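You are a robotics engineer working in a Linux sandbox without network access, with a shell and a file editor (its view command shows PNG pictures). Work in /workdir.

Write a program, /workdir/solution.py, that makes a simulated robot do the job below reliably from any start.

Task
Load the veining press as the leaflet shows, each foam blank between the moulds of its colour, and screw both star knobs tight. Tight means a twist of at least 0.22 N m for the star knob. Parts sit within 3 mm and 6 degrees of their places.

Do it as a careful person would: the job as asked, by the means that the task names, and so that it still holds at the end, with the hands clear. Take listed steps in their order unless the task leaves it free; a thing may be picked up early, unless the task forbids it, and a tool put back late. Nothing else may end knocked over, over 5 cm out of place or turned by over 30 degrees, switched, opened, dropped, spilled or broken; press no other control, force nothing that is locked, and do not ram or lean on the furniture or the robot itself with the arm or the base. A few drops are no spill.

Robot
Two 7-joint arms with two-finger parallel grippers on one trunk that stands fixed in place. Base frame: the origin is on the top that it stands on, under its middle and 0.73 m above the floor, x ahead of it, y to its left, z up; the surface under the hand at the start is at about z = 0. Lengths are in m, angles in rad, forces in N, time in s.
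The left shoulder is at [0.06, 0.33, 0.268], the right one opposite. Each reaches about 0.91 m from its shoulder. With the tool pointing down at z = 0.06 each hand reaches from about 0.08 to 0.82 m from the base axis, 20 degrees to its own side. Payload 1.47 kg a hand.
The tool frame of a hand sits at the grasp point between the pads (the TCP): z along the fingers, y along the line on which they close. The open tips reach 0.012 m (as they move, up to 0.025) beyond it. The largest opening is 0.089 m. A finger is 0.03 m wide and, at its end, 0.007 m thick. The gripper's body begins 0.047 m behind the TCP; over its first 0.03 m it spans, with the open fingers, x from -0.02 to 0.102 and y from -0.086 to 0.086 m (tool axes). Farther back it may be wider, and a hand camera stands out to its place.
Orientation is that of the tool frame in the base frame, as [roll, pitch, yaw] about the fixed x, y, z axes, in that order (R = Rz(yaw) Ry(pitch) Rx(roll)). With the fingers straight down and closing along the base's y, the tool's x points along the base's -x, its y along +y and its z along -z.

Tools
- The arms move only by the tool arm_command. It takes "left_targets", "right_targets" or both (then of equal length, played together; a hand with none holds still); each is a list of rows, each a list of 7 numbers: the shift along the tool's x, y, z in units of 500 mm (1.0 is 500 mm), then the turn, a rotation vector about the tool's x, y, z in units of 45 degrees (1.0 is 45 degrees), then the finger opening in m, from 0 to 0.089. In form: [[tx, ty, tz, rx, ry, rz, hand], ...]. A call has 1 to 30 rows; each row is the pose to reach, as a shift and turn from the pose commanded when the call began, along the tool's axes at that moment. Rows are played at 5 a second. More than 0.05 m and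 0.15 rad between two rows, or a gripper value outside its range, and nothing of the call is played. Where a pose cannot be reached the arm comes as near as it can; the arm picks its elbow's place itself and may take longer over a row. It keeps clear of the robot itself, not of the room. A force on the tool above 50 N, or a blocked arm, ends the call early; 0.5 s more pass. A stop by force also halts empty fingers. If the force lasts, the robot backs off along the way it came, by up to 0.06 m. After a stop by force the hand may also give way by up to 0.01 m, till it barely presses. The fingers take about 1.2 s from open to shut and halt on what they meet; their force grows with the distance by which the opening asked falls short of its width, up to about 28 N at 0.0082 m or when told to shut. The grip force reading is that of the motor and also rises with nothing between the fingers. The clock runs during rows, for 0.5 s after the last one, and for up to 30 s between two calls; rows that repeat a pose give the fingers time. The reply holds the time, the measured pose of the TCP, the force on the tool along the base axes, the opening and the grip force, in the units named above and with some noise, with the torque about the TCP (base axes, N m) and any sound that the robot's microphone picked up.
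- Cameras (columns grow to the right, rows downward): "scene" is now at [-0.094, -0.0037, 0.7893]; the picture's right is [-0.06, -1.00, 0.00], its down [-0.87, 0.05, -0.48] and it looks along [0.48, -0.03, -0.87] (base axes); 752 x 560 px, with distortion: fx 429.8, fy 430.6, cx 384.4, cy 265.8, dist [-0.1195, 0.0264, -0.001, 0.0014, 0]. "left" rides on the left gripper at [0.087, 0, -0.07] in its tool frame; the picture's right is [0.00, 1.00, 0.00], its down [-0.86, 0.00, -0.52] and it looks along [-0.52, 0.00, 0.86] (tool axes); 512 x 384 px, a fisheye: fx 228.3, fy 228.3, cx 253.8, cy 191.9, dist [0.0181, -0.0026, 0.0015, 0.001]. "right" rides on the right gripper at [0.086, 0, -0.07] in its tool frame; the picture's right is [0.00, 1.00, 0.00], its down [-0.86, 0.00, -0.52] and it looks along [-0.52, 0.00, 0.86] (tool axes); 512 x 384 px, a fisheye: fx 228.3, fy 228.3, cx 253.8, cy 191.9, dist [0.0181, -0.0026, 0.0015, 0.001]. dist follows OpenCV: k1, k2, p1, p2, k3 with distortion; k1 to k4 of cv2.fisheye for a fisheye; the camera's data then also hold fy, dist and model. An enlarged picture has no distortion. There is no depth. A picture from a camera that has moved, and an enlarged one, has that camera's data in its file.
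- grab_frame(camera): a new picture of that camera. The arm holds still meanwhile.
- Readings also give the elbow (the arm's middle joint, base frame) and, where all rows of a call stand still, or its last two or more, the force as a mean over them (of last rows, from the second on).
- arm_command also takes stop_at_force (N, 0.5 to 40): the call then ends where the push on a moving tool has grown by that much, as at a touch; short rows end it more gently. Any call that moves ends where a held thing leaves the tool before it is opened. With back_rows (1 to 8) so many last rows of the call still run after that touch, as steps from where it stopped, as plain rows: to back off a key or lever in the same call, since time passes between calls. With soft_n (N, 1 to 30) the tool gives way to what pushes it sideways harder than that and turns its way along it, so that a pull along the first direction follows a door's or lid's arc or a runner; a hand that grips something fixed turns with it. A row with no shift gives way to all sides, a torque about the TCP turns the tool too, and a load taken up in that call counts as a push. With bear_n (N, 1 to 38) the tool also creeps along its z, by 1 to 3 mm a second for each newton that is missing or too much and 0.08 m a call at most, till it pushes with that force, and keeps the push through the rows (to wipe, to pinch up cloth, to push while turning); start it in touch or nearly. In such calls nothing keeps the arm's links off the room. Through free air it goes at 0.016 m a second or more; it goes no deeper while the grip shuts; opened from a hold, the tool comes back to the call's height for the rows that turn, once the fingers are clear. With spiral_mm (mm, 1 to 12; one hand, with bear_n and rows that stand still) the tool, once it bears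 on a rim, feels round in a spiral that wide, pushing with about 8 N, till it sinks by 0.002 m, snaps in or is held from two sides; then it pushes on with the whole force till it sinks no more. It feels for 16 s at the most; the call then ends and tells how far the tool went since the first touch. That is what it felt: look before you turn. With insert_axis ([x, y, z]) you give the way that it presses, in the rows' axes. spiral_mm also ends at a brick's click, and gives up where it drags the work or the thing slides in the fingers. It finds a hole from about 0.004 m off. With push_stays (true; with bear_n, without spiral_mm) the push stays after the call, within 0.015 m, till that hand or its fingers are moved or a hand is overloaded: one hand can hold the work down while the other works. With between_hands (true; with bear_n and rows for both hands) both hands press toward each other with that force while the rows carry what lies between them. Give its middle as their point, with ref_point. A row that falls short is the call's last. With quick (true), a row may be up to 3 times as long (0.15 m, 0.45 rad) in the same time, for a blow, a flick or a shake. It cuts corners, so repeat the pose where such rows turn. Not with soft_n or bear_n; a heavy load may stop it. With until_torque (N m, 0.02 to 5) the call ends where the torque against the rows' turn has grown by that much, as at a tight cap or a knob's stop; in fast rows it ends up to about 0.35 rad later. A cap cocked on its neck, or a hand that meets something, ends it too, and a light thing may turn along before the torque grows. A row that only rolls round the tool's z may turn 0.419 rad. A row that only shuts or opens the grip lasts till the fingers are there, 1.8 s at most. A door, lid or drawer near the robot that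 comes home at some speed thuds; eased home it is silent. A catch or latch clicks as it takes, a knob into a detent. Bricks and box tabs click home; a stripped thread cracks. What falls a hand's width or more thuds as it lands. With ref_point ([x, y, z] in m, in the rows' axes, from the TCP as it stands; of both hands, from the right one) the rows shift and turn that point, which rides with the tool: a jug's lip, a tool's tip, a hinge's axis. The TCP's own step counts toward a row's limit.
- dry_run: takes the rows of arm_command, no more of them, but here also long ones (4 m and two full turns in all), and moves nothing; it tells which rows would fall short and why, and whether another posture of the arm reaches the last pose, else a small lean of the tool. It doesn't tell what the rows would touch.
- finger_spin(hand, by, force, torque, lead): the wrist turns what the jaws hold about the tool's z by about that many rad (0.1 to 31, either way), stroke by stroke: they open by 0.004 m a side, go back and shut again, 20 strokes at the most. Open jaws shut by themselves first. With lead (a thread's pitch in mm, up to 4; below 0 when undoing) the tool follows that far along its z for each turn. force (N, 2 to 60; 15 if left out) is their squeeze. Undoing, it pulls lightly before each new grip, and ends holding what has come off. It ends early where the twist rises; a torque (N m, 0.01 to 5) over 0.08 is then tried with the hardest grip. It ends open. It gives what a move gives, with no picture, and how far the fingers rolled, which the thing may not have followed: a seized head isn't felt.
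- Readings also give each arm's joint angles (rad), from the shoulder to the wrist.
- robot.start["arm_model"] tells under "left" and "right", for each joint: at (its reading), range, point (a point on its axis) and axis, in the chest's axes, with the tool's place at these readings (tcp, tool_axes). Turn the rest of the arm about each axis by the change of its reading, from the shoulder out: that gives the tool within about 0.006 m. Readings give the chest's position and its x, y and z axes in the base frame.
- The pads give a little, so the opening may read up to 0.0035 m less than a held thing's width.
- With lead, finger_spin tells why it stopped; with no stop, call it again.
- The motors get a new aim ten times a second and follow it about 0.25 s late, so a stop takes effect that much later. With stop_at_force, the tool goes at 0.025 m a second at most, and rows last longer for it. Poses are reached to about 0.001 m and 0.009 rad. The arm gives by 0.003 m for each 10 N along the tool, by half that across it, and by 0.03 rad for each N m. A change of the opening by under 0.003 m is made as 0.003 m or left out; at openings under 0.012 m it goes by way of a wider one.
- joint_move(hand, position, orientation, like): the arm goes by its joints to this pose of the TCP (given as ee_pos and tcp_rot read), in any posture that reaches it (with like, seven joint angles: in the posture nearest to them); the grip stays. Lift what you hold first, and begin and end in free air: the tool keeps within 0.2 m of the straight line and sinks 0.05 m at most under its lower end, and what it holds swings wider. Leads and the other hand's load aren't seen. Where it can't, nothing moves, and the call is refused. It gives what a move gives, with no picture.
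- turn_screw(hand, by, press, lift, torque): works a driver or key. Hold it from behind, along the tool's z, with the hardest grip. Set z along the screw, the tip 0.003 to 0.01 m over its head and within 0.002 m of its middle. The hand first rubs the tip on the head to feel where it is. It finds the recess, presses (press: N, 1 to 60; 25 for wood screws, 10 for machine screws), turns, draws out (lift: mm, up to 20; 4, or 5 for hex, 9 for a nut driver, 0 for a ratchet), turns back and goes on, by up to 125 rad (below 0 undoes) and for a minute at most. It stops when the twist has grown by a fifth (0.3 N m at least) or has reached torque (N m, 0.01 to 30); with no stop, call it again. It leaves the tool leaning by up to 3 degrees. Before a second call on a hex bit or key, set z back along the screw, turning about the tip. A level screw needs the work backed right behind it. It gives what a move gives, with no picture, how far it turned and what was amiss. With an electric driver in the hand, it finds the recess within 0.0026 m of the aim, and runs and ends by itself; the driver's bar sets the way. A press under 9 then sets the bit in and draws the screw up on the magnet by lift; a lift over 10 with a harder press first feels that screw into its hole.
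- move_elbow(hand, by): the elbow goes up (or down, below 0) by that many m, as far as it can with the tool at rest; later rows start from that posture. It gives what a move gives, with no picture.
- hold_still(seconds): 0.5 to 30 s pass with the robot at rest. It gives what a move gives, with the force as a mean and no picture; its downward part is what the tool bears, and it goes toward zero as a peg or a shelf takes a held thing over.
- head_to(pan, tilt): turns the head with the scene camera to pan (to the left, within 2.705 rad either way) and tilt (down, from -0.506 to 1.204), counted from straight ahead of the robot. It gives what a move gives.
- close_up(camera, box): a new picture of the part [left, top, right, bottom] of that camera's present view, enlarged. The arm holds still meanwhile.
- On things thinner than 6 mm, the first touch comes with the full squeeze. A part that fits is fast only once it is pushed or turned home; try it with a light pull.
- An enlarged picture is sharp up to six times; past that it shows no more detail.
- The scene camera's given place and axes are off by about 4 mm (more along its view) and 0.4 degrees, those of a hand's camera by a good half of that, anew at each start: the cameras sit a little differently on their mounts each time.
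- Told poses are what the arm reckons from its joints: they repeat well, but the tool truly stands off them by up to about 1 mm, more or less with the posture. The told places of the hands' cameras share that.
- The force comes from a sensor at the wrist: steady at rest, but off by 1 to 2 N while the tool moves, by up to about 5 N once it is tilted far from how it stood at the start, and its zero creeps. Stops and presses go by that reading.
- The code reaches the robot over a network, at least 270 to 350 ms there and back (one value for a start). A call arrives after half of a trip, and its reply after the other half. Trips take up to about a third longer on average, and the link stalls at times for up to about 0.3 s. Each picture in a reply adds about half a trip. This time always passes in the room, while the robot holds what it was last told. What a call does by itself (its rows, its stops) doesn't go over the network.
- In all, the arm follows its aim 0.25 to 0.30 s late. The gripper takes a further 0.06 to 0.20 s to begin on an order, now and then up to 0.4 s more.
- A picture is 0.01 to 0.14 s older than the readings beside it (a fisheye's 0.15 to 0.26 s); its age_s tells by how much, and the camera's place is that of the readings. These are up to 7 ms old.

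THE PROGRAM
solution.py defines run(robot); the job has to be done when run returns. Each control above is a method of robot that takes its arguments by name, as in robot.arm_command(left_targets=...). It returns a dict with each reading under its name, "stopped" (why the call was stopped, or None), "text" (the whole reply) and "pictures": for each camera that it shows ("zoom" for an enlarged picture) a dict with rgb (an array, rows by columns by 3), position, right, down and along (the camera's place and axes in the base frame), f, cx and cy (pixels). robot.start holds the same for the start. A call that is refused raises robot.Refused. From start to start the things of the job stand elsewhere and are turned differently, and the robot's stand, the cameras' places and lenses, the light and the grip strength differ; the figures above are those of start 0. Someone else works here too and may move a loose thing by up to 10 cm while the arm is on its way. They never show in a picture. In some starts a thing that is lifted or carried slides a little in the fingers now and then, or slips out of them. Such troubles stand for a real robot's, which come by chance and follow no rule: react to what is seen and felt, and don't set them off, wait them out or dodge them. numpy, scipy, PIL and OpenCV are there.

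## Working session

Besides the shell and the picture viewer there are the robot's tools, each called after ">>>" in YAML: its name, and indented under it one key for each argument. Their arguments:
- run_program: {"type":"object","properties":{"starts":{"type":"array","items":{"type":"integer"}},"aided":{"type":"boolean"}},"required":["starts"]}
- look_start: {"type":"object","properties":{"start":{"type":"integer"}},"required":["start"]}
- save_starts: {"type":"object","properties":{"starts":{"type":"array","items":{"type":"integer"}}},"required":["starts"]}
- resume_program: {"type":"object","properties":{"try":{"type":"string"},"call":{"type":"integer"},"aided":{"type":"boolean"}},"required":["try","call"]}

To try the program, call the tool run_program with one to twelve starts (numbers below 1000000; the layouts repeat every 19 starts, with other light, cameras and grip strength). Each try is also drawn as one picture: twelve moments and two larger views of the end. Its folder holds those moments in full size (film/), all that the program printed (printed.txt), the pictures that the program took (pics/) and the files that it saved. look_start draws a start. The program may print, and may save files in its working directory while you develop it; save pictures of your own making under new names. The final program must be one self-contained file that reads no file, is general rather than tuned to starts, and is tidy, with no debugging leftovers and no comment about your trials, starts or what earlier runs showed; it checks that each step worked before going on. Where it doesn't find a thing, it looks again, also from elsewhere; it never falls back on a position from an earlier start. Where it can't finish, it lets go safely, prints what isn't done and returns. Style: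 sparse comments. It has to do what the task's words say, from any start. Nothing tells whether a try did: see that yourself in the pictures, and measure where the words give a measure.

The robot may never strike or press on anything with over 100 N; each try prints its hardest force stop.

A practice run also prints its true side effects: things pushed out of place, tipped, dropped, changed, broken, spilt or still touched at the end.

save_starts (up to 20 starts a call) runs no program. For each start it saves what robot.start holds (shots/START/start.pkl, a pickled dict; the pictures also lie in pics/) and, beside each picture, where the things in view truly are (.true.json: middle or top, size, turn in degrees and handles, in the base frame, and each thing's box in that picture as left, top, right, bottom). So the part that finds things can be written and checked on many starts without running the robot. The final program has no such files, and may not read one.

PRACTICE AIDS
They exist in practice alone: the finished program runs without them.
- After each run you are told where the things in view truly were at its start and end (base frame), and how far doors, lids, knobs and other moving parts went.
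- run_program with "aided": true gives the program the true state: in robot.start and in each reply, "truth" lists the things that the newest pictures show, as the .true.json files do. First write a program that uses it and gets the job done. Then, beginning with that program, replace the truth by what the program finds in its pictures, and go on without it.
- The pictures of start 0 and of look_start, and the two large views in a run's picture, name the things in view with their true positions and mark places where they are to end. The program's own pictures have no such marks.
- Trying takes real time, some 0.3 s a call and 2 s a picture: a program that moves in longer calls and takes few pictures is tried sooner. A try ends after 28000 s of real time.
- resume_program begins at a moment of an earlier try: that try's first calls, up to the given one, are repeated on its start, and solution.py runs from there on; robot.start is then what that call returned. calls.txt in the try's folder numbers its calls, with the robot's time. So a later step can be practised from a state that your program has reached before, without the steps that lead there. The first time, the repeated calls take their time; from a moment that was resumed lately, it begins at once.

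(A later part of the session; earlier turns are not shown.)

```bash
cd /workdir && cat src/b_vision.py
```

```text
# ---------------------------------------------------------------- pictures

class Shot:
    """An enlarged picture, with its camera and the solids that stand in its view."""

    def __init__(self, picture, correction=None, cast=(0, 0), blockers=()):
        self.rgb = np.asarray(picture['rgb'], np.float32)
        self.size = np.array(self.rgb.shape[1::-1])
        u, _, v = np.linalg.svd(np.array([picture[k] for k in ('right', 'down', 'along')], float).T)
        self.told = pose(picture['position'], u @ v)
        self.camera = self.told if correction is None else correction @ self.told
        self.f, self.centre = picture['f'], np.array([picture['cx'], picture['cy']])
        self.cast, self.blockers = np.array(cast), list(blockers)
        self.blurs = {}

    @property
    def eye(self):
        return self.camera[:3, 3]

    def project(self, points):
        local = (points - self.eye) @ self.camera[:3, :3]
        return self.f * local[..., :2] / np.maximum(local[..., 2:], 1e-3) + self.centre

    def pixel(self, point):
        return max((point - self.eye) @ self.camera[:3, 2], 0.01) / self.f

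    def ground(self, uv, z):
        uv = np.asarray(uv, float)
        ray = np.concatenate([(uv - self.centre) / self.f, np.ones(uv.shape[:-1] + (1,))], -1) @ self.camera[:3, :3].T
        return self.eye + ray * (z - self.eye[2]) / np.minimum(ray[..., 2:], -1e-3)

    def inside(self, uv, border=3):
        return ((uv > border) & (uv < self.size - 1 - border)).all(-1)

    def blurred(self, level):
        if level not in self.blurs:
            image = cv2.GaussianBlur(self.rgb, (0, 0), 0.8 * level)
            self.blurs[level] = image, float(np.median(norm(image[::4, level:] - image[::4, :-level])))
        return self.blurs[level]

    def chroma(self, rgb):
        light = np.log(rgb + 2)
        return light[..., [0, 2]] - light[..., 1:2] - self.cast

    def clear(self, points, solids):
        seen = self.inside(self.project(points))
        for solid in solids:
            if seen.any():
                seen[seen] = ~solid.hides(self.eye, points[seen])
        return seen


def facing(shot, shape, T, about=None):
    """The edge points that face the camera (all, or about so many), their directions and weights."""
    eye = carry(inverse(T), shot.eye)
    view = eye - shape.points
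    face, other = (view * shape.faces).sum(1) > 0, (view * shape.others).sum(1) > 0
    weight = np.where(face & other, shape.creases, face ^ other)
    keep = np.flatnonzero(weight > 0)
    if about:
        keep = keep[::max(1, len(keep) // about)]
    else:
        for solid in shape.solids:
            keep = keep[~solid.hides(eye, shape.points[keep])]
    return shape.points[keep], shape.tangents[keep], weight[keep]


def directions(shot, points, tangents):
    uv = shot.project(points)
    along = shot.project(points + tangents * 1e-4) - uv
    return uv, along / (norm(along)[:, None] + 1e-12)


class Trace:
    """The picture's edges within reach of a shape's edges."""

    def __init__(self, shot, shape, T, reach, others=()):
        self.shot = shot
        self.pixel = shot.pixel(carry(T, shape.middle))
        points, tangents, weight = facing(shot, shape, T)
        seen = shot.clear(carry(T, points), shot.blockers + list(others))
        self.share = weight[seen].sum() / max(weight.sum(), 1e-9)
        self.points, self.weight = points[seen], weight[seen]
        if not seen.any():
            return
        self.uv, along = directions(shot, carry(T, self.points), tangents[seen] @ T[:3, :3].T)
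        self.normals = along[:, ::-1] * (1, -1)
        self.reach = max(reach / self.pixel, 2.5)
        level = int(np.clip(self.reach / 6, 1, 4))
        image, noise = shot.blurred(level)
        n = math.ceil(2 * self.reach / level) + 2
        steps = np.arange(-n, n + 1) * level / 2
        profile = 0
        for side in np.linspace(-1, 1, 5) * np.clip(0.6 * MM / self.pixel, 1.5, 5):
            at = (self.uv + side * along)[:, None] + self.normals[:, None] * steps[:, None]
            profile = profile + cv2.remap(image, at.astype(np.float32), None, cv2.INTER_LINEAR,
                                          borderMode=cv2.BORDER_REPLICATE) / 5
        slope = norm(profile[:, 2:] - profile[:, :-2])
        a, b, c = slope[:, :-2], slope[:, 1:-1], slope[:, 2:]
        floor = 0.8 + 1.3 * noise
        self.offsets = steps[2:-2] + level / 4 * (a - c) / np.minimum(a - 2 * b + c, -1e-6)
        padded = np.pad(slope, ((0, 0), (5, 5)))
        sharp = b > 1.35 * np.minimum(padded[:, :-12], padded[:, 12:])
        self.strength = ((b > a) & (b >= c) & (b > floor) & sharp) * b / (b + 3 * floor)
        self.strength *= (b / (b.max(1, keepdims=True) + 1e-9)) ** 0.3

    def match(self, T, spread):
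        """Each point's distance (pixels) from the edge that suits it best, and that edge's strength."""
        moved = ((self.shot.project(carry(T, self.points)) - self.uv) * self.normals).sum(1)
        gaps = self.offsets - moved[:, None]
        best = np.arange(len(gaps)), np.argmax(self.strength * np.exp(-0.5 * (gaps / spread) ** 2), 1)
        return gaps[best], self.strength[best]

    def pull(self, T):
        """How far (pixels) each point moves across its edge for a shift along each axis."""
        points = carry(T, self.points)
        uv = self.shot.project(points)
        return np.stack([((self.shot.project(points + d * 1e-5) - uv) * self.normals).sum(1) for d in np.eye(3)], 1) / 1e-5

    def hits(self, T):
        tolerance = max(1.0, 0.45 * MM / self.pixel)
        gaps, strength = self.match(T, tolerance)
        return (strength > 0) / (1 + (gaps / tolerance) ** 4)


def refine(shots, shape, T, slack, reach=3 * MM, others=(), axes=np.eye(3), evenly=False):
    """Fits a pose to the edges; slack is how far it may stray along and about the axes.

    Returns the pose, the share of the edges in view that were found, and the share in view.
    With evenly, the edges along the shape and those across it count alike.
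    """
    start, centre = T, carry(T, shape.middle)
    prior = np.diag(1 / np.asarray(slack, float) ** 2)
    x = np.zeros(6)

    def placed(x):
        R = spin(axes @ x[3:])
        return pose(centre + axes @ x[:3] + R @ (start[:3, 3] - centre), R @ start[:3, :3])

    for stage in (reach, reach / 2, min(reach / 4, 0.7 * MM)):
        traces = [Trace(shot, shape, T, stage, others) for shot in shots]
        share = max(t.share for t in traces)
        traces = [t for t in traces if len(t.points) >= 8]
        if not traces:
            return T, 0.0, share
        for shrink in (0.6, 0.45, 0.35, 0.25):
            H, g = prior.copy(), -prior @ x
            for t in traces:
                spread = t.reach * shrink
                gaps, strength = t.match(T, spread)
                pull = t.pull(T)
                J = np.hstack([pull @ axes, np.cross((t.points - shape.middle) @ T[:3, :3].T, pull) @ axes])
                w = t.weight * strength / (1 + (gaps / spread) ** 2) ** 2 / (0.5 + (0.25 * MM / t.pixel) ** 2 + spread ** 2)
                H += J.T @ (J * w[:, None])
                g += J.T @ (gaps * w)
            x = x + np.linalg.solve(H, g)
            T = placed(x)
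    hits, weight, pull = (np.concatenate(rows) for rows in zip(*[(t.hits(T), t.weight, t.pull(T)) for t in traces]))
    if not evenly:
        return T, hits @ weight / weight.sum(), share
    ways = (pull @ T[:3, :2]) ** 2
    ways *= (weight / (ways.sum(1) + 1e-9))[:, None]
    return T, math.sqrt(np.prod((hits @ ways + 3) / (ways.sum(0) + 5))), share


def colours(shot, shape, T, others=()):
    """The chroma of each of the shape's patches in view: as seen, and as drawn."""
    pairs = []
    for colour, points in shape.paints:
        if T[2, 2] < 0.5:
            points = (points - shape.middle) * (0.8, 0.8, 0.4) + shape.middle
            colour = shape.paints[0][0]
        points = carry(T, points)
        points = points[shot.clear(points, shot.blockers + list(others))]
        if len(points) >= 4:
            uv = shot.project(points).round().astype(int)
            pairs.append((np.median(shot.chroma(shot.blurred(1)[0][uv[:, 1], uv[:, 0]]), 0), np.array(COLOURS[colour])))
    return pairs


def colour_miss(shot, shape, T, others=()):
    """How far the patches' colours are from the drawing's, with allowance for gloss."""
    return max((norm(seen - drawn * np.clip(seen @ drawn / (drawn @ drawn), 0.55, 1.2))
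                for seen, drawn in colours(shot, shape, T, others)), default=1.0)


def colour_cast(shot, shape, T):
    return next((seen - drawn for seen, drawn in colours(shot, shape, T)), 0)


def veins(shot, points):
    """How strongly thin dark lines show between these points, against the picture's grain."""
    light = shot.blurred(1)[0].mean(2)
    dips = cv2.GaussianBlur(light, (0, 0), 1.2 * MM / shot.pixel(points.mean(0))) - light
    mask = np.zeros(light.shape, np.uint8)
    cv2.fillConvexPoly(mask, cv2.convexHull(shot.project(points).round().astype(np.int32)), 1)
    if mask.sum() < 200:
        return np.inf
    low, middle, high = np.percentile(dips[mask > 0], (1, 50, 99))
    return (high + low - 2 * middle) / np.median(light[mask > 0])


def search(shot, shape, poses, span):
    """Slides each pose level by up to span; returns the best few, by how the edges' directions agree."""
    centre = carry(poses[0], shape.middle)
    pixel = shot.pixel(centre)
    scale = max(shape.grain / pixel, 1.0)
    slide = math.ceil(span / pixel / scale)
    half = math.ceil(1.4 * shape.radius / pixel / scale)
    origin = shot.project(centre)
    grid = np.arange(-half - slide, half + slide + 1) * scale
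    at = (origin + np.stack(np.meshgrid(grid, grid), -1)).astype(np.float32)
    image, noise = shot.blurred(max(1, round(scale)))
    crop = cv2.remap(image, at, None, cv2.INTER_LINEAR, borderMode=cv2.BORDER_REPLICATE)
    gx, gy = (cv2.Sobel(crop, -1, *d) / 8 for d in ((1, 0), (0, 1)))
    xx, yy, xy = (gx * gx).sum(2), (gy * gy).sum(2), (gx * gy).sum(2)
    field = np.dstack([xx - yy, 2 * xy]) / (xx + yy + (2.5 + 2 * noise) ** 2)[..., None]
    field = cv2.GaussianBlur(field * shot.inside(at)[..., None], (0, 0), 0.9)
    windows = sliding_window_view(field, (2 * slide + 1,) * 2, (0, 1))
    results = []
    for T in poses:
        points, tangents, weight = facing(shot, shape, T, 70)
        uv, along = directions(shot, carry(T, points), tangents @ T[:3, :3].T)
        u, v = np.clip(((uv - origin) / scale).round().astype(int) + half, 0, 2 * half).T
        wanted = np.stack([along[:, 1] ** 2 - along[:, 0] ** 2, -2 * along[:, 0] * along[:, 1]], 1)
        wanted *= weight[:, None] / weight.sum()
        score = np.tensordot(wanted.astype(np.float32), windows[v, u], 2)
        j, i = np.unravel_index(score.argmax(), score.shape)
        middle = carry(T, shape.middle)
        found = shot.ground(shot.project(middle) + (np.array([i, j]) - slide) * scale, middle[2])
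        results.append((float(score[j, i]), shifted(T, found - middle)))
    results.sort(key=lambda r: -r[0])
    best = []
    for score, T in results:
        if score > 0.75 * results[0][0] and all(norm(spin_of(T[:3, :3] @ B[:3, :3].T)) > 0.3 for _, B in best):
            best.append((score, T))
    return best[:3]


def likeness(shot, shape, points):
    """How well the picture's colour at these places suits the shape."""
    uv = shot.project(points)
    inside = shot.inside(uv)
    rgb = cv2.remap(shot.blurred(1)[0], uv.astype(np.float32), None, cv2.INTER_LINEAR)
    main = shape.paints[0][0]
    width = 0.09 if main in ('white', 'board') else 0.17
    like = np.max([np.exp(-0.5 * (norm(shot.chroma(rgb) - COLOURS[c]) / width) ** 2) for c, _ in shape.paints], 0)
    if main in ('white', 'board') and inside.any():
        light = rgb.mean(2)
        dark, bright = np.percentile(light[inside], (10, 99))
        like *= (light > dark + 0.3 * (bright - dark)) == (main == 'white')
    return like * inside


def search_span(shape):
    return max(0.016, 0.22 * shape.size[1])


def lying(shape, middle, R):
    """The pose of a shape with its middle at that place."""
    return pose(middle - R @ shape.middle, R)


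def standing(shape, R):
    """How high the middle of a shape that is turned so is over the floor."""
    return -((shape.corners - shape.middle) @ R[2]).min()


def rest_poses(shot, shape, seed, floor, thorough):
    """Lists of poses in which a part may lie there; thorough ones have it fallen over or leaning."""
    for R in shape.rests:
        upright, flat = R[2, 2] > 0.5, abs(R[2, 2]) > 0.5
        if (flat and not upright and shape.flip) or not (upright or thorough or shape.flip):
            continue
        period = shape.period if flat else 2 * math.pi
        n = max(1, math.ceil(period * shape.radius / (4.5 * shape.grain)))
        leans = [np.zeros(3)]
        if thorough and flat:
            most = 0.36 if shape.radius > 0.1 else 0.75
            leans += [*lift(circle(most / 2.2, n=8), 0), *lift(circle(most, n=12), 0)]
        poses = []
        for lean, k in itertools.product(leans, range(n)):
            turned = spin(lean) @ turn(2, period * (k / n - 0.5)) @ R
            poses.append(lying(shape, shot.ground(shot.project(seed), floor + standing(shape, turned)), turned))
        yield poses[:n]
        if poses[n:]:
            yield poses[n:]


def judge(shot, shape, T, others=()):
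    """Refines a guess; returns its merit (0 where it is not this shape) and its pose."""
    near = norm(T[:3, 3] - shot.eye) < 0.45
    tilt = 0.15 if near or shape.name == 'bar' or 0.1 < abs(T[2, 2]) < 0.99 else 0.03
    slack = [0.01, 0.01, 0.008 if near else 0.002, tilt, tilt, 0.2]
    T, found, share = refine([shot], shape, T, slack, max(3 * MM, 4 * shape.grain), others)
    if shape.name == 'bar':
        T, found, share = refine([shot], shape, T, slack, 4 * shape.grain, others)
    sunk = carry(T, shape.corners)[:, 2].min() < -0.005
    if share < 0.55 or found < 0.72 or sunk or colour_miss(shot, shape, T, others) > 0.23:
        return 0.0, T
    return found * (0.8 + 0.2 * share), T


def track(shot, thing, span=0.014, others=()):
    """Finds a thing again near its last place; returns the merit and the pose."""
    shape, best = thing.shape, judge(shot, thing.shape, thing.T, others)
    if best[0] < 0.9:
        turns = np.arange(-3, 4) * 4 * shape.grain / shape.radius
        poses = [lying(shape, thing.middle, turn(2, a) @ thing.T[:3, :3]) for a in turns]
        for _, T in search(shot, shape, poses, span)[:2]:
            best = max(best, judge(shot, shape, T, others), key=first)
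    return best


def examine(shot, shape, seed, floors, others=(), thorough=False):
    """The best pose of a shape near a place, and its merit; an upright one goes before others that fit as well."""
    results = [(0.0, None)]
    for floor in floors:
        for poses in rest_poses(shot, shape, seed, floor, thorough):
            for score, T in search(shot, shape, poses, search_span(shape)):
                if score > 0.4:
                    merit, T = judge(shot, shape, T, others)
                    odd = thorough and T[2, 2] < 0.9
                    results.append((merit * min(1, 0.65 + 0.55 * score) - 0.04 * odd, T))
            if max(r[0] for r in results) > 0.95:
                break
    return max(results, key=first)


def seeds(shot, shape, zone, taken, floor, dim=0.0):
    """The places in the zone that have the shape's colour, patches of its size first; things taken are dimmed."""
    low, high = zone
    cell, level = 3 * shape.grain, floor + min(shape.size[2] / 2, 0.016 if shape.radius < 0.1 else 0.006)
    xs, ys = np.arange(low[0], high[0], cell), np.arange(low[1], high[1], cell)
    points = np.stack(np.broadcast_arrays(xs[:, None], ys[None], level), -1)
    like = likeness(shot, shape, points)
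    untried, free, done = np.ones_like(like), np.ones_like(like), 0
    blur, least = max(shape.size[:2]) / 4 / cell, (0.15 if dim else 0.25) * min(shape.size[:2]) / max(shape.size[:2])
    around = cv2.GaussianBlur(like, (0, 0), min(4 * blur, 20))
    while True:
        for solid in taken[done:]:
            corners = shot.ground(shot.project(solid.corners), level)[:, :2]
            corners = ((corners - low) / cell)[:, ::-1].clip(-1e4, 1e4).round().astype(np.int32)
            cv2.fillConvexPoly(free, cv2.convexHull(corners), dim)
        done = len(taken)
        heat = cv2.GaussianBlur(like * free, (0, 0), blur, borderType=cv2.BORDER_CONSTANT) * untried
        if heat.max() < least:
            return
        i, j = np.unravel_index((heat * (heat >= least) * (1.05 - around) ** 2).argmax(), heat.shape)
        cv2.circle(untried, (int(j), int(i)), round(search_span(shape) / cell), 0, -1)
        yield points[i, j]


def detect(shot, shape, zone, taken, floor=0.009):
    """All that look like this shape in the zone, beside the solids taken, as (merit, thing)."""
    found, taken = [], list(taken)
    for seed in itertools.islice(seeds(shot, shape, zone, taken, floor), 30):
        merit, T = examine(shot, shape, seed, [floor])
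        if merit > 0.72:
            found.append((merit, Thing(shape, T)))
            if merit > 0.85:
                taken += found[-1][1].solids()
    return found
```

```bash
cd /workdir && cat src/c_arm.py
```

```text
# ---------------------------------------------------------------- the arms

SHOULDER = np.array([0.06, 0.33, 0.2679])
UPPER_ARM, FOREARM = np.array([0.0525, 0, 0.293]), np.array([-0.0775, 0, 0.3425])
WRIST, TOOL = np.array([-0.076, 0, 0.097]), 0.1498
HALF_TURN, DOWN = np.diag([-1.0, -1.0, 1.0]), np.diag([-1.0, 1.0, -1.0])
JOINT_RANGE = (-2.6, -1.7, -2.0, 0.55, -1.7, 0.15, -3), (2.6, 1.7, 2.0, 3.08, 1.7, 2.9, 3)
WIDEST = 0.089
GIVE = 0.0003  # m/N along the tool
HAND_BALLS = np.array([(0, 0, -0.2, 0.05), (0, 0, -0.12, 0.055), (0, 0.045, -0.065, 0.04), (0, -0.045, -0.065, 0.04),
                       (0.087, 0, -0.08, 0.03), (-0.04, 0, -0.1, 0.03), (0, 0.035, 0, 0.028), (0, -0.035, 0, 0.028)])
BALL_RADII = np.append([0.062, 0.05, 0.05, 0.058, 0.058, 0.055, 0.05, 0.05, 0.05], HAND_BALLS[:, 3])


class Trouble(Exception):
    """A step did not work; it may on another attempt."""


class Moved(Trouble):
    """The press has to be found again."""


def downward(p, yaw=0.0):
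    """A tool pose with the fingers down; at yaw 0 the camera is on the robot's side."""
    return pose(p, turn(2, yaw) @ DOWN)


def tip_depth(opening):
    return math.sqrt(0.055 ** 2 - (opening / 2 - 0.009) ** 2) - 0.0299


def box_points(xs, ys, zs, step):
    axes = [np.linspace(a, b, math.ceil(abs(b - a) / step) + 1) for a, b in (xs, ys, zs)]
    return np.stack(np.meshgrid(*axes), -1).reshape(-1, 3)


FINGER = ((0, 7), (4, 7.5), (8, 8.5), (14, 11), (20, 13), (30, 17), (40, 21), (50, 27), (60, 34), (75, 48))
# palm, bracket, housing, camera, junction box, wrist
HAND_BOXES = MM * np.array([((-21, 21), (-50, 50), (-62, -42)), ((21, 45), (-30, 30), (-62, -46)),
                            ((-38, 38), (-55, 55), (-120, -62)), ((30, 108), (-22, 22), (-100, -58)),
                            ((-62, -38), (-35, 35), (-120, -78)), ((-60, 60), (-60, 60), (-200, -120))])
BODY_SOLIDS = [Solid(box_points(*box, 1)) for box in HAND_BOXES]
BODY = np.concatenate([box_points(*box, 0.014 if box[2, 1] > -0.1 else 0.04) for box in HAND_BOXES])


def finger_points(opening, side, step=0.0055):
    return np.concatenate([box_points((-0.016, 0.016), side * (opening / 2 + np.array([0, thick * MM])),
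                                      [tip_depth(opening) - up * MM] * 2, step) for up, thick in FINGER])


@functools.lru_cache(64)
def hand_points(opening):
    return np.concatenate([finger_points(opening, 1), finger_points(opening, -1), BODY])


def hand_solids(opening):
    palm = Solid(box_points((-0.022, 0.022), (-0.06, 0.06), (-0.08, -0.041), 1))
    return [Solid(finger_points(opening - 0.002, side, 1)) for side in (1, -1)] + [palm]


def links(side, q):
    """The tool's place and axes and the balls that enclose the arm, for rows of joint angles."""
    shoulder = SHOULDER * (1, -side, 1)
    R2 = turn(2, side * q[:, 0]) @ turn(1, q[:, 1])
    R3 = R2 @ turn(2, side * q[:, 2])
    R4 = R3 @ turn(1, q[:, 3])
    R6 = R4 @ turn(2, side * q[:, 4]) @ turn(1, q[:, 5])
    R = R6 @ turn(2, side * q[:, 6]) @ HALF_TURN
    elbow = shoulder + R3 @ UPPER_ARM
    wrist = elbow + R4 @ FOREARM
    tcp = wrist + R6 @ WRIST + R[..., 2] * TOOL
    housing = elbow - side * 0.075 * R4[..., 1]
    balls = [shoulder + side * 0.07 * R2[..., 1], 0.6 * shoulder + 0.4 * elbow, 0.3 * shoulder + 0.7 * elbow,
             elbow, housing, 0.7 * housing + 0.3 * wrist, 0.35 * housing + 0.65 * wrist,
             wrist + 0.04 * R6[..., 1], wrist - 0.04 * R6[..., 1]]
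    return tcp, R, np.stack(balls + [tcp + R @ b for b in HAND_BALLS[:, :3]], 1)


def solutions(side, T):
    """The joint angles that reach a tool pose with the wrist bent down, in steps of the last joint."""
    q7 = np.linspace(-2.9, 2.9, 233)
    R6 = T[:3, :3] @ HALF_TURN @ turn(2, -side * q7)
    d = T[:3, 3] - T[:3, 2] * TOOL - R6 @ WRIST - SHOULDER * (1, -side, 1)
    a, b = norm(UPPER_ARM), norm(FOREARM)
    straight = math.atan2(UPPER_ARM[0], UPPER_ARM[2]) - math.atan2(FOREARM[0], FOREARM[2])
    with np.errstate(invalid='ignore'):
        q4 = straight + np.arccos((norm(d) ** 2 - a * a - b * b) / (2 * a * b))
        d4 = turn(1, -q4) @ UPPER_ARM + FOREARM
        d6 = np.einsum('nji,nj->ni', R6, d)
        q6 = wrap(-np.arccos(d4[:, 2] / np.hypot(d6[:, 0], d6[:, 2])) - np.arctan2(d6[:, 0], d6[:, 2]))
    d5 = np.einsum('nij,nj->ni', turn(1, q6), d6)
    q5 = wrap(np.arctan2(0, d4[:, 0]) - np.arctan2(d5[:, 1], d5[:, 0]))
    R3 = R6 @ turn(1, -q6) @ turn(2, -q5) @ turn(1, -q4)
    q = np.concatenate([np.stack([side * np.arctan2(lean * R3[:, 1, 2], lean * R3[:, 0, 2]),
                                  lean * np.arccos(R3[:, 2, 2].clip(-1, 1)),
                                  side * np.arctan2(lean * R3[:, 2, 1], -lean * R3[:, 2, 0]), q4, side * q5, q6, q7], 1)
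                        for lean in (1, -1)])
    upright = abs(q[:, 1]) < 0.03  # there the first and the third joint share one axis
    q[upright, 0], q[upright, 2] = wrap(q[upright, 0] + q[upright, 2]), 0
    return q[(q > JOINT_RANGE[0]).all(1) & (q < JOINT_RANGE[1]).all(1)]


def strain(q):
    """How far postures are from an easy one, with the elbow up and no joint near its end."""
    over = np.maximum(abs(q) - (1.5, 1.0, 0, 2.85, 0, 2.3, 2.2), 0)
    return over ** 2 @ (3, 2, 0.7, 25, 0.2, 3, 4)


class Arm:
    def __init__(self, rig, name):
        self.rig, self.name, self.side = rig, name, 1 if name == 'right' else -1
        self.aim, self.opening = self.tool, min(self.width, WIDEST)
        self.correction = np.eye(4)
        self.held, self.held_width = None, 0.0
        self.parked = self.joints
        picture = rig.robot.start['pictures'][name]
        self.lens = picture
        self.mount = inverse(self.tool) @ Shot(picture).told

    def reading(self, key):
        return np.array(self.rig.state[f'{self.name}_{key}'], float)

    @property
    def tool(self):
        return pose(self.reading('ee_pos'), Rotation.from_euler('xyz', self.reading('tcp_rot')).as_matrix())

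    @property
    def joints(self):
        return self.reading('joint angles')

    @property
    def width(self):
        return float(self.reading('gripper_width'))

    @property
    def other(self):
        return self.rig.arms['left' if self.name == 'right' else 'right']

    def room(self, q, others):
        """The least distance of each posture from the walls, the mast, the other arm and the arm's own foot."""
        balls = links(self.side, q)[2]
        low, high = self.rig.walls
        gaps = [np.minimum(balls - low, high - balls)[..., :2].min(2) - BALL_RADII,
                balls[:, :10, 2] - BALL_RADII[:10] - 0.07, norm(balls[..., :2]) - 0.06 - BALL_RADII]
        for side in (1, -1):
            foot = balls[:, 7:] - SHOULDER * (1, side, 1)
            foot[..., 2] = np.maximum(foot[..., 2], 0)
            gaps.append(norm(foot) - 0.06 - BALL_RADII[7:])
        theirs = links(-self.side, others[None])[2][0]
        gaps.append((norm(balls[:, :, None] - theirs) - BALL_RADII).min(2) - BALL_RADII)
        gaps.append((norm(balls[:, 9:, None] - balls[:, None, :3]) - BALL_RADII[:3]).min(2) - BALL_RADII[9:] + 0.015)
        return np.concatenate(gaps, 1).min(1)

    def posture(self, T, near=None, centred=False):
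        """The best joint angles for a tool pose, with the other arm parked, and their cost."""
        q = solutions(self.side, T)
        if len(q):
            cost = strain(q) if near is None else 0.2 * strain(q) + 3 * norm(q - near) ** 2
            cost = cost + 3 * centred * q[:, 6] ** 2
            order = np.argsort(cost)[:160]
            q, room = q[order], self.room(q[order], self.other.parked)
            cost = np.where(room > 0.012, cost[order] + 40 * np.maximum(0.035 - room, 0), np.inf)
            if np.isfinite(cost.min()):
                return q[cost.argmin()], cost.min()
        return None, np.inf

    def path_room(self, start, end, solids):
        """The least room for the arm between two postures; -1 where the hand would stray or hit something."""
        share = np.linspace(0, 1, max(6, math.ceil(abs(end - start).max() / 0.04)))[:, None]
        q = start + share * (end - start)
        places, axes, _ = links(self.side, q)
        line = places[0] + share * (places[-1] - places[0])
        if norm(places[:, None] - line).min(1).max() > 0.17 or places[:, 2].min() < line[:, 2].min() - 0.04:
            return -1
        points = hand_points(self.opening)[::3]
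        if self.held:
            points = np.concatenate([points, self.held.points[::3]])
        gaps = [min(clearance(p, solids), p[:, 2].min() - 0.02)
                for p in (carry(pose(*link), points) for link in zip(places, axes))]
        if min(gaps) < min(0.012, gaps[0] - 0.002, gaps[-1] - 0.002):
            return -1
        room = self.room(q, self.other.joints)
        return room.min() + max(0.0, 0.015 - room[0])

    def route(self, T, near):
        """The poses and postures on a clear way to a pose."""
        start, goal = self.joints, self.posture(T, near)[0]
        if goal is None:
            raise Trouble('a pose is out of reach')
        here, solids, halfway = self.tool, self.rig.obstacles(), (start + goal) / 2
        middle = pose((here + T)[:3, 3] / 2 + (0.04, 0, 0.03), links(self.side, halfway[None])[1][0])
        home = downward((0.36, -self.side * 0.2, 0.26), self.side * math.pi / 2)
        steps = (0, 0, 0.1), (0.08, 0, 0.06)
        stops = [*((shifted(here, by), start) for by in steps), (middle, halfway), (home, None),
                 *((shifted(T, by), goal) for by in steps[::-1])]
        stops = [(V, self.posture(V, like)[0]) for V, like in stops]
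        stops = [(here, start)] + [stop for stop in stops if stop[1] is not None] + [(T, goal)]
        room = functools.cache(lambda a, b: self.path_room(stops[a][1], stops[b][1], solids))
        last = len(stops) - 1
        for margin, n in itertools.product((0.011, 0.002), range(last)):
            for vias in itertools.combinations(range(1, last), n):
                if all(room(a, b) > margin for a, b in zip((0, *vias), (*vias, last))):
                    return [stops[k] for k in (*vias, last)]
        raise Trouble('there is no clear way')

    def travel(self, T, near=None):
        """Goes by the joints to a pose in free air."""
        for V, q in self.route(T, near):
            stop = self.rig.call('joint_move', hand=self.name, position=V[:3, 3].tolist(), like=q.tolist(),
                                 orientation=Rotation.from_matrix(V[:3, :3]).as_euler('xyz').tolist())['stopped']
            self.aim = self.tool
            self.check_hold()
            if stop or norm(self.aim[:3, 3] - V[:3, 3]) > 0.006:
                raise Trouble(f'the {self.name} arm did not arrive: {stop}')

    def row(self, T, opening=None):
        step = inverse(self.aim) @ T
        return [*(step[:3, 3] / 0.5).tolist(), *(spin_of(step[:3, :3]) / (math.pi / 4)).tolist(),
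                float(self.opening if opening is None else opening)]

    def play(self, rows, end, **options):
        """Plays rows that lead to the pose end; returns why they stopped, or None."""
        stop = self.rig.call('arm_command', **{self.name + '_targets': rows}, **options)['stopped']
        miss = inverse(end) @ self.tool
        reached = not stop and norm(miss[:3, 3]) < 2.2 * MM and norm(spin_of(miss[:3, :3])) < 0.02
        self.aim = end if reached else self.tool
        return stop

    def move(self, T, guard=None, gently=0.0, step=0.02):
        """Moves straight to a pose, the last stretch gently; returns whether something stopped it."""
        shift, twist = T[:3, 3] - self.aim[:3, 3], spin_of(T[:3, :3] @ self.aim[:3, :3].T)
        slow = min(gently / max(norm(shift), 1e-6), 1.0)
        n = max(math.ceil(max(norm(shift) / step, norm(twist) / 0.12) * (1 - slow)), int(slow < 1))
        shares = [(1 - slow) * k / n for k in range(1, n + 1)]
        n = min(math.ceil(slow * norm(shift) / (1.3 * MM)), 30 - n)
        shares += [1 - slow + slow * k / n for k in range(1, n + 1)]
        rows = [self.row(pose(self.aim[:3, 3] + s * shift, spin(s * twist) @ self.aim[:3, :3])) for s in shares or [1]]
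        stop = self.play(rows, T, **({'stop_at_force': guard} if guard else {}))
        self.check_hold()
        if not stop and norm(self.tool[:3, 3] - T[:3, 3]) > 0.005:
            raise Trouble(f'the {self.name} arm fell short')
        return bool(stop)

    def roll(self, angle, step, push=0.0, before=(), after=(), **options):
        """Pushes along the tool's z and rolls round it, between two lists of openings; returns whether it stopped."""
        n = math.ceil(abs(angle) / step)
        self.opening = before[-1] if before else self.opening
        rows = [[0, 0, 0, 0, 0, 0, opening] for opening in before]
        rows += [[0, 0, push / 0.5, 0, 0, angle * k / n / (math.pi / 4), self.opening] for k in range(n + 1)]
        rows += [rows[-1][:6] + [opening] for opening in after]
        self.opening = rows[-1][6]
        return bool(self.play(rows, self.aim @ pose((0, 0, push), turn(2, angle)), **options))

    def bear(self, **options):
        """Lets the tool creep along its z for a moment."""
        self.play([self.row(self.aim)] * 7, self.aim, **options)
        self.aim = self.tool
        self.check_hold()

    def grip(self, opening):
        opening = float(np.clip(opening, 0, WIDEST))
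        if abs(opening - self.opening) > 0.001:
            self.opening = opening
            self.play([self.row(self.aim)], self.aim)

    def check_hold(self):
        if self.held and (self.width < self.held_width - 0.004 or self.reading('finger_force') < 2):
            name, self.held = self.held.shape.name, None
            self.rig.last_seen[name] = self.tool[:3, 3] * (1, 1, 0)
            raise Trouble(f'the {name} slipped out')

    def look(self, point, radius):
        """An enlarged picture of the ball of that radius round a point."""
        tool = self.tool
        x, y, z = local = carry(inverse(tool @ self.correction @ self.mount), point)
        off_axis = max(math.hypot(x, y), 1e-9)
        uv = self.lens['f'] * math.atan2(off_axis, z) / off_axis * local[:2] + (self.lens['cx'], self.lens['cy'])
        half = max(self.lens['f'] * math.atan(radius / norm(local)), 30)
        picture = self.rig.close_up(self.name, self.lens, uv, np.array([half, half]))
        blockers = [s.at(tool) for s in hand_solids(self.width)]
        return Shot(picture, tool @ self.correction @ inverse(tool), self.rig.casts[self.name], blockers)
```

```bash
cd /workdir && cat src/d_rig.py
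```

```text
# ---------------------------------------------------------------- what is where

PARTS = ['lower leaf mould', 'lower petal mould', 'upper leaf mould', 'upper petal mould', 'bar', 'knob', 'washer',
         'leaf blank', 'petal blank', 'sleeve']
BOARD_TOP = 0.006
TABLE = Solid(box_points((-1, 1), (-1, 1), (-0.1, 0), 2))


def level(T):
    return pose(T[:3, 3], turn(2, yaw_of(T)))


def on_board(T):
    return pose((*T[:2, 3], BOARD_TOP), turn(2, yaw_of(T)))


def righted(shape, T):
    """The same pose, the right way up where the part has no top, and with a level y axis as far as it can."""
    if shape.flip and T[2, 2] < -0.01:
        T = lying(shape, carry(T, shape.middle), T[:3, :3] @ turn(0, math.pi))
    if not shape.period and T[2, 2] < 0.995:
        T = T @ pose(R=turn(2, math.atan2(T[2, 1], T[2, 0])))
    return T


class Rig:
    """The robot and what it knows of the table."""

    def __init__(self, robot):
        self.robot, self.state = robot, dict(robot.start)
        self.casts = {name: np.zeros(2) for name in ('scene', 'left', 'right')}
        self.scene_correction = np.eye(4)
        self.arms = {name: Arm(self, name) for name in ('left', 'right')}
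        self.board = self.base = None
        self.loose, self.phantoms, self.seated, self.last_seen = [], [], {}, {}
        self.surveyed = False

    def call(self, name, **arguments):
        try:
            reply = getattr(self.robot, name)(**arguments)
        except self.robot.Refused as refusal:
            raise Trouble(f'{name} was refused: {refusal}')
        self.state.update(reply)
        return reply

    def close_up(self, camera, lens, uv, half):
        size = np.array(lens['rgb'].shape[1::-1])
        half = half * min(1, (size / 2 / half).min())
        uv = np.clip(uv, half, size - half)
        box = np.concatenate([uv - half, uv + half]).round().astype(int).tolist()
        return self.call('close_up', camera=camera, box=box)['pictures']['zoom']

    def scene(self, point, radius):
        lens = self.robot.start['pictures']['scene']
        view = Shot(lens)
        ray = (view.project(np.asarray(point)) - view.centre) / view.f
        uv = view.centre + view.f * ray * (1 + lens['dist'][0] * min(ray @ ray, 1))
        half = radius / view.pixel(np.asarray(point)) * np.array([1, view.size[1] / view.size[0]])
        return Shot(self.close_up('scene', lens, uv, half), self.scene_correction, self.casts['scene'])

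    @property
    def walls(self):
        """The room that the arms may use; a narrow one until the board is found."""
        x, y = self.board.T[:2, 3] if self.board else (0.32, 0.1)
        return np.array([-1, y - 0.595, 0]), np.array([x + 0.36, 1.2, 2])

    @property
    def zone(self):
        x, y = self.board.T[:2, 3]
        return np.array([0.06, y - 0.58]), np.array([x + 0.3, y + 0.56])

    @property
    def holders(self):
        return Thing(HOLDERS, self.board.T)

    def in_press(self):
        return [Thing(t.shape, self.base.T @ t.T) for t in self.seated.values()]

    def things(self):
        return ([self.base] if self.base else []) + self.in_press() + self.loose

    def obstacles(self, but=None):
        return [s for t in self.things() + [self.holders] if t is not but for s in t.shadows()] if self.board else []

    def blockers(self, but=None):
        return [s for t in self.things() if t is not but for s in t.solids()]

    def floors(self, point, margin=0.0, but=None):
        """The heights of the tops under a point, or within a margin of it."""
        solids = self.board.solids() + self.holders.solids()[:STANDS] + self.blockers(but)
        return [0.0] + [s.top for s in solids if (s.planes @ (*point[:2], s.top - MM, 1)).max() < margin]

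    def ground(self, point):
        return BOARD_TOP * (abs(carry(inverse(self.board.T), point)[:2]) < self.board.shape.size[:2] / 2).all()

    def nearer_arm(self, point):
        return self.arms['left' if point[1] > self.board.T[1, 3] - 0.05 else 'right']

    def park(self, arm):
        y = self.board.T[1, 3] if self.board else 0.1
        place = np.array([0.37, y - arm.side * 0.42, 0.3])
        if norm(arm.tool[:3, 3] - place) > 0.03:
            arm.travel(downward(place, math.pi - arm.side * 0.3))
        arm.parked = arm.joints

    def view_from(self, arm, point, height, turned=None):
        """Brings the hand's camera over a point; with turned, from that much farther round."""
        self.park(arm.other)
        poses = [downward((*point[:2], height), k * math.pi / 6) @ pose((0.03 - 0.3 * height, 0, 0)) for k in range(12)]
        like = turn(2, turned or 0) @ arm.tool[:3, :3]
        costs = [arm.posture(T)[1] + (3 if turned else 0.3) * norm(spin_of(T[:3, :3] @ like.T)) for T in poses]
        arm.travel(poses[int(np.argmin(costs))])

    def missing(self, name):
        held = [arm.held for arm in self.arms.values() if arm.held]
        return SHAPES[name].count - sum(t.shape.name == name for t in self.loose + held + list(self.seated.values()))

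    def enter(self, thing):
        """Enters a missing part in the list, unless it is known that it cannot lie there."""
        shape, middle = thing.shape, thing.middle
        foot = middle - (standing(shape, thing.T[:3, :3]) - 0.004) * UP
        sunk = clearance(foot[None], self.base.solids()[:1]) < -MM
        taken = any(norm(t.middle - middle) < 0.014 and abs(t.middle - middle)[2] < 0.011
                    and not t.shape.radius > 0.1 > shape.radius for t in self.things())
        ruled_out = any(t.shape is shape and norm(t.middle - middle) < 0.02 for t in self.phantoms)
        if self.missing(shape.name) > 0 and not (sunk or taken or ruled_out):
            self.loose.append(Thing(shape, righted(shape, thing.T)))

    def forget(self, thing):
        self.loose.remove(thing)
        self.last_seen[thing.shape.name] = thing.middle

    def gather(self, shots, names=PARTS):
        """Adds the missing parts that lie in the open in these pictures."""
        for name in names:
            if self.missing(name) > 0:
                taken = self.blockers() + self.holders.solids()[-1:]
                found = [(*f, shot) for shot in shots for f in detect(shot, SHAPES[name], self.zone, taken)]
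                for merit, thing, shot in sorted(found, key=lambda f: -f[0]):
                    self.settle(shot, thing, merit)
                    self.enter(thing)

    def scrutinize(self, shot, shape, seed, but=None):
        """The best pose of a part near a place, however it may have fallen, and its merit."""
        tops = [top for z in (0.01, 0.04) for top in self.floors(shot.ground(shot.project(seed), z), 0.004, but)]
        floors = [0.004]
        for top in sorted(tops):
            floors += [top] * int(floors[-1] + 0.009 < top < 0.07)
        return examine(shot, shape, seed, floors, self.blockers(but), True)

    def comb(self, shots, name):
        """Searches these pictures for a missing part that may have fallen over, or on to something."""
        self.gather(shots, [name])
        shape, leaflet = SHAPES[name], self.holders.solids()[-1]
        for shot in shots:
            places = seeds(shot, shape, self.zone, self.blockers(), 0.009, 0.4)
            places = (p for p in places if not leaflet.hides(shot.eye, p[None])[0])
            for seed in itertools.islice(places, 3 if shape.radius > 0.024 else 8):
                if self.missing(name) <= 0:
                    return
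                merit, T = self.scrutinize(shot, shape, seed)
                if merit > 0.8:
                    self.enter(Thing(shape, T))

    def find_board(self):
        shape = SHAPES['board']
        for radius in (0.62, 0.8, 0.55):
            shot = self.scene((0.35, 0, 0), radius)
            guesses = [pose((0.35, 0, 0), turn(2, a)) for a in np.arange(-8, 9) * 0.04]
            fits = [refine([shot], shape, T, [0.05, 0.05, 1e-4, 1e-4, 1e-4, 0.1], 0.016)
                    for _, T in search(shot, shape, guesses, 0.22)]
            T, found, _ = max(fits, key=lambda f: f[1])
            if found > 0.4:
                self.board = Thing(shape, level(T))
                self.casts['scene'] = self.casts['scene'] + colour_cast(shot, shape, T)
                return
        raise Trouble('the board is not in sight')

    def overview(self):
        """Pictures of the whole table from the head, with the arms out of the way."""
        for arm in self.arms.values():
            self.park(arm)
        if not self.board:
            self.find_board()
        return [self.scene(carry(self.board.T, (-0.055, y, 0)), 0.27) for y in (0, 0.31, -0.33)]

    def match_press(self, shot, near, span, most):
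        """Poses of the loaded base that suit a picture, within a span and an angle of a pose, with their merits."""
        press = assembly(self.seated.values())
        turned = [near @ pose(R=turn(2, a)) for a in np.arange(-most, most, 0.035)]
        fits = [refine([shot], press, T, [0.006, 0.006, 0.002, 0.005, 0.005, 0.05], 6 * MM)
                for _, T in search(shot, press, turned, span)]
        return [(found * share, T) for T, found, share in fits]

    def find_base(self, shot):
        """Finds the base, with all that it holds, in a picture from the head."""
        last, best = self.base.T if self.base else self.board.T @ pose((-0.04, 0, BOARD_TOP)), (0, None)
        step, n = (0.04, 3) if self.seated else (0.08, 2)
        for by in sorted(step * box_points((-n, n), (-n, n), (0, 0), 1), key=norm):
            if self.seated:
                best = max(best, *self.match_press(shot, shifted(last, by), 0.026, 0.9), key=first)
            else:
                best = max(best, examine(shot, SHAPES['base'], last[:3, 3] + by + 0.034 * UP, [BOARD_TOP]), key=first)
            if best[0] > 0.8:
                break
        if best[0] < 0.55:
            raise Moved('the press base is not in sight')
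        self.base = Thing(SHAPES['base'], on_board(best[1]))

    def hunt(self, names, thorough=False):
        """Looks for missing parts with the hands' cameras, place by place, until all are found."""
        places = [(x, y) for x in (-0.11, 0.06) for y in (0.34, -0.36, 0.11, -0.13)]
        lost = [name for name in names if self.missing(name) > 0]
        side = 1 if lost and ('mould' in lost[0] or 'blank' in lost[0]) else -1
        for x, y in sorted(places, key=lambda p: (p[1] * side < 0, abs(p[1]) < 0.2)):
            if not any(self.missing(name) > 0 for name in names):
                return
            point = carry(self.board.T, (x, y, 0))
            arm = self.nearer_arm(point)
            try:
                self.view_from(arm, point, 0.22)
            except Trouble:
                continue
            shots = [arm.look(point, 0.17)]
            self.gather(shots, names)
            for name in names * thorough:
                self.comb(shots, name)

    def calibrate(self, arm):
        """Finds how the hand's camera truly sits, from views of the base."""
        shape, views = SHAPES['base'], []
        self.park(arm.other)
        for x, y, z, yaw in ((-0.07, 0.02, 0.2, 3.14), (0.0, -0.03, 0.135, 1.7), (-0.035, 0.0, 0.135, 3.14),
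                             (0.0, 0.03, 0.135, 4.6), (0.02, 0.0, 0.16, 5.8)):
            try:
                arm.travel(downward(carry(self.base.T, (x, y * arm.side, z)), yaw * arm.side))
            except Trouble:
                continue
            shot = arm.look(self.base.middle - 0.02 * UP, 0.135)
            merit, T = track(shot, self.base, 0.025)
            if not merit:
                raise Trouble('the press base has moved')
            self.base.T = on_board(T)
            self.casts[arm.name] = self.casts[arm.name] + 0.6 * colour_cast(shot, shape, T)
            trace = Trace(shot, shape, T, 0.7 * MM)
            gaps, strength = trace.match(T, 1.0)
            views.append((arm.tool, trace, trace.uv + trace.normals * gaps[:, None], np.sqrt(trace.weight * strength)))
        if len(views) < 3:
            raise Trouble('too few views of the press base')

        def mounted(x):
            return arm.mount @ pose(x[:3], spin(x[3:6])) @ inverse(arm.mount)

        def errors(x):
            base, out = self.base.T @ pose((*x[6:8], 0), turn(2, x[8])), [x[:3] / 0.003, x[3:6] / 0.003]
            for tool, trace, seen, weight in views:
                trace.shot.camera = tool @ mounted(x) @ inverse(tool) @ trace.shot.told
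                out.append(((trace.shot.project(carry(base, trace.points)) - seen) * trace.normals).sum(1) * weight)
            return np.concatenate(out)

        fit = least_squares(errors, np.zeros(9), loss='soft_l1', x_scale=MM)
        if np.percentile(abs(fit.fun), 90) > 2 or norm(fit.x[:3]) > 0.012:
            raise Trouble('the views of the press base disagree')
        arm.correction = mounted(fit.x)
        self.base.T = self.base.T @ pose((*fit.x[6:8], 0), turn(2, fit.x[8]))
        return fit

    def survey(self):
        self.board = self.base = None
        self.loose, self.scene_correction = [], np.eye(4)
        shots = self.overview()
        self.find_base(shots[0])
        self.gather(shots)
        seen = self.base.T.copy()
        for name in ('right', 'left'):
            self.calibrate(self.arms[name])
        shift = self.base.T[:3, 3] - seen[:3, 3]
        if norm(shift) < 0.02:
            self.scene_correction = pose(shift)
            for thing in self.loose + [self.board]:
                thing.T = shifted(thing.T, shift)
        self.hunt(PARTS)
        self.surveyed = True

    def recover(self, name):
        """Searches for a part: where it was last, then from the head, then from the hands."""
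        if name in self.last_seen:
            point = self.last_seen.pop(name) * (1, 1, 0)
            arm = self.nearer_arm(point)
            with suppress(Trouble):
                self.view_from(arm, point, 0.18)
                self.comb([arm.look(point, 0.13)], name)
        if self.missing(name) > 0:
            self.comb(self.overview(), name)
        self.hunt([name], True)
        doubted = [t for t in self.phantoms if t.shape.name == name]
        if doubted and self.missing(name) > 0:
            self.phantoms = [t for t in self.phantoms if t not in doubted]
            self.last_seen[name] = doubted[-1].middle
            self.recover(name)

    def settle(self, shot, thing, merit):
        """Sets a part flat on what lies under it, where the picture bears that out."""
        sunk = max(self.ground(p) - p[2] for p in thing.points[::4])
        if 0 < sunk < 0.005:
            thing.T = shifted(thing.T, shot.ground(shot.project(thing.middle), thing.middle[2] + sunk) - thing.middle)
        shape, middle, R = thing.shape, thing.middle, thing.T[:3, :3]
        k = abs(R[2]).argmax()
        tilt = np.cross(R[:, k] * np.sign(R[2, k]), UP)
        if norm(tilt) > (0.2 if shape.radius < 0.1 else 0.015):
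            return
        R = spin(tilt * (1 + norm(tilt) ** 2 / 6)) @ R
        height, others = standing(shape, R), self.blockers(thing)
        for floor in sorted(set(self.floors(middle, 0.012, thing)), reverse=True):
            place, off = shot.ground(shot.project(middle), floor + height), abs(middle[2] - height - floor)
            under = max(top for top in self.floors(place, but=thing) if top < floor + 0.012)
            if off < 0.012 and abs(under - floor) < MM:
                T, found, _ = refine([shot], shape, lying(shape, place, R), [0.003, 0.003, 1e-4, 1e-4, 1e-4, 0.05],
                                     1.5 * MM, others)
                if found > min(merit - 0.04, 0.8 if off < 0.0045 else 0.93):
                    thing.T = T
                    return

    def inspect(self, arm, target):
        """Measures a part and its neighbours from close by; returns whether it is still there."""
        shape = target.shape
        wide = arm.look(target.middle, max(0.115, shape.radius + 0.03))
        gone = []
        for thing in self.loose:
            near = norm(thing.middle - target.middle) < 0.07 + shape.radius + thing.shape.radius
            if near and Trace(wide, thing.shape, thing.T, MM, self.blockers(thing)).share > 0.7:
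                merit, T = track(wide, thing, others=self.blockers(thing))
                if merit:
                    thing.T = righted(thing.shape, T)
                    self.settle(wide, thing, merit)
                elif thing is not target:
                    gone.append(thing)
        self.loose = [t for t in self.loose if t not in gone]
        self.gather([wide])
        self.loose += [t for t in gone if self.missing(t.shape.name) > 0]
        close = wide if shape.radius > 0.1 else arm.look(target.middle, shape.radius + 0.014)
        merit, T = track(close, target, 0.008, self.blockers(target))
        if merit < 0.9:
            merit, T = max((merit, T), self.scrutinize(close, shape, target.middle, target), key=first)
        if merit < 0.7:
            self.forget(target)
            self.gather([wide], [shape.name])
            self.phantoms.append(target)
            return False
        target.T = righted(shape, T)
        self.settle(close, target, merit)
        return True

    def measure_base(self, arm, point=None, radius=0.055):
        """Measures the base past what lies on it and what the hand holds; returns the pictures."""
        shots = [arm.look(self.base.middle - 0.02 * UP, 0.135)]
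        if point is not None:
            shots.append(arm.look(point, radius))
        for shot in shots if arm.held else ():
            shot.blockers += Thing(arm.held.shape, arm.tool @ arm.held.T).solids()
        shape, known = self.base.shape, self.base.T

        def fit(T):
            others = [s for t in self.seated.values() for s in Thing(t.shape, T @ t.T).solids()]
            others += [s for t in self.loose for s in t.solids()]
            T, found, share = refine(shots, shape, T, [0.004, 0.004, 0.001, 0.002, 0.002, 0.04], 3 * MM, others, evenly=True)
            return found * (share > 0.12) - 0.05 * (norm((T - known)[:3, 3]) > 0.002), level(T)

        best = fit(known)
        if best[0] < 0.8:
            best = max([best] + [fit(on_board(shifted(known, p))) for p in lift(circle(0.004, n=6), 0)], key=first)
        if best[0] < 0.72:
            best = max([best] + [fit(T) for _, T in self.match_press(shots[0], known, 0.03, 0.25)], key=first)
        if best[0] < 0.72:
            best = max([best] + [fit(best[1] @ pose((0, y, 0))) for y in np.linspace(-0.028, 0.028, 15)], key=first)
        if best[0] < 0.55:
            raise Moved('the press base is not where it was')
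        self.base.T = best[1]
        return shots
```

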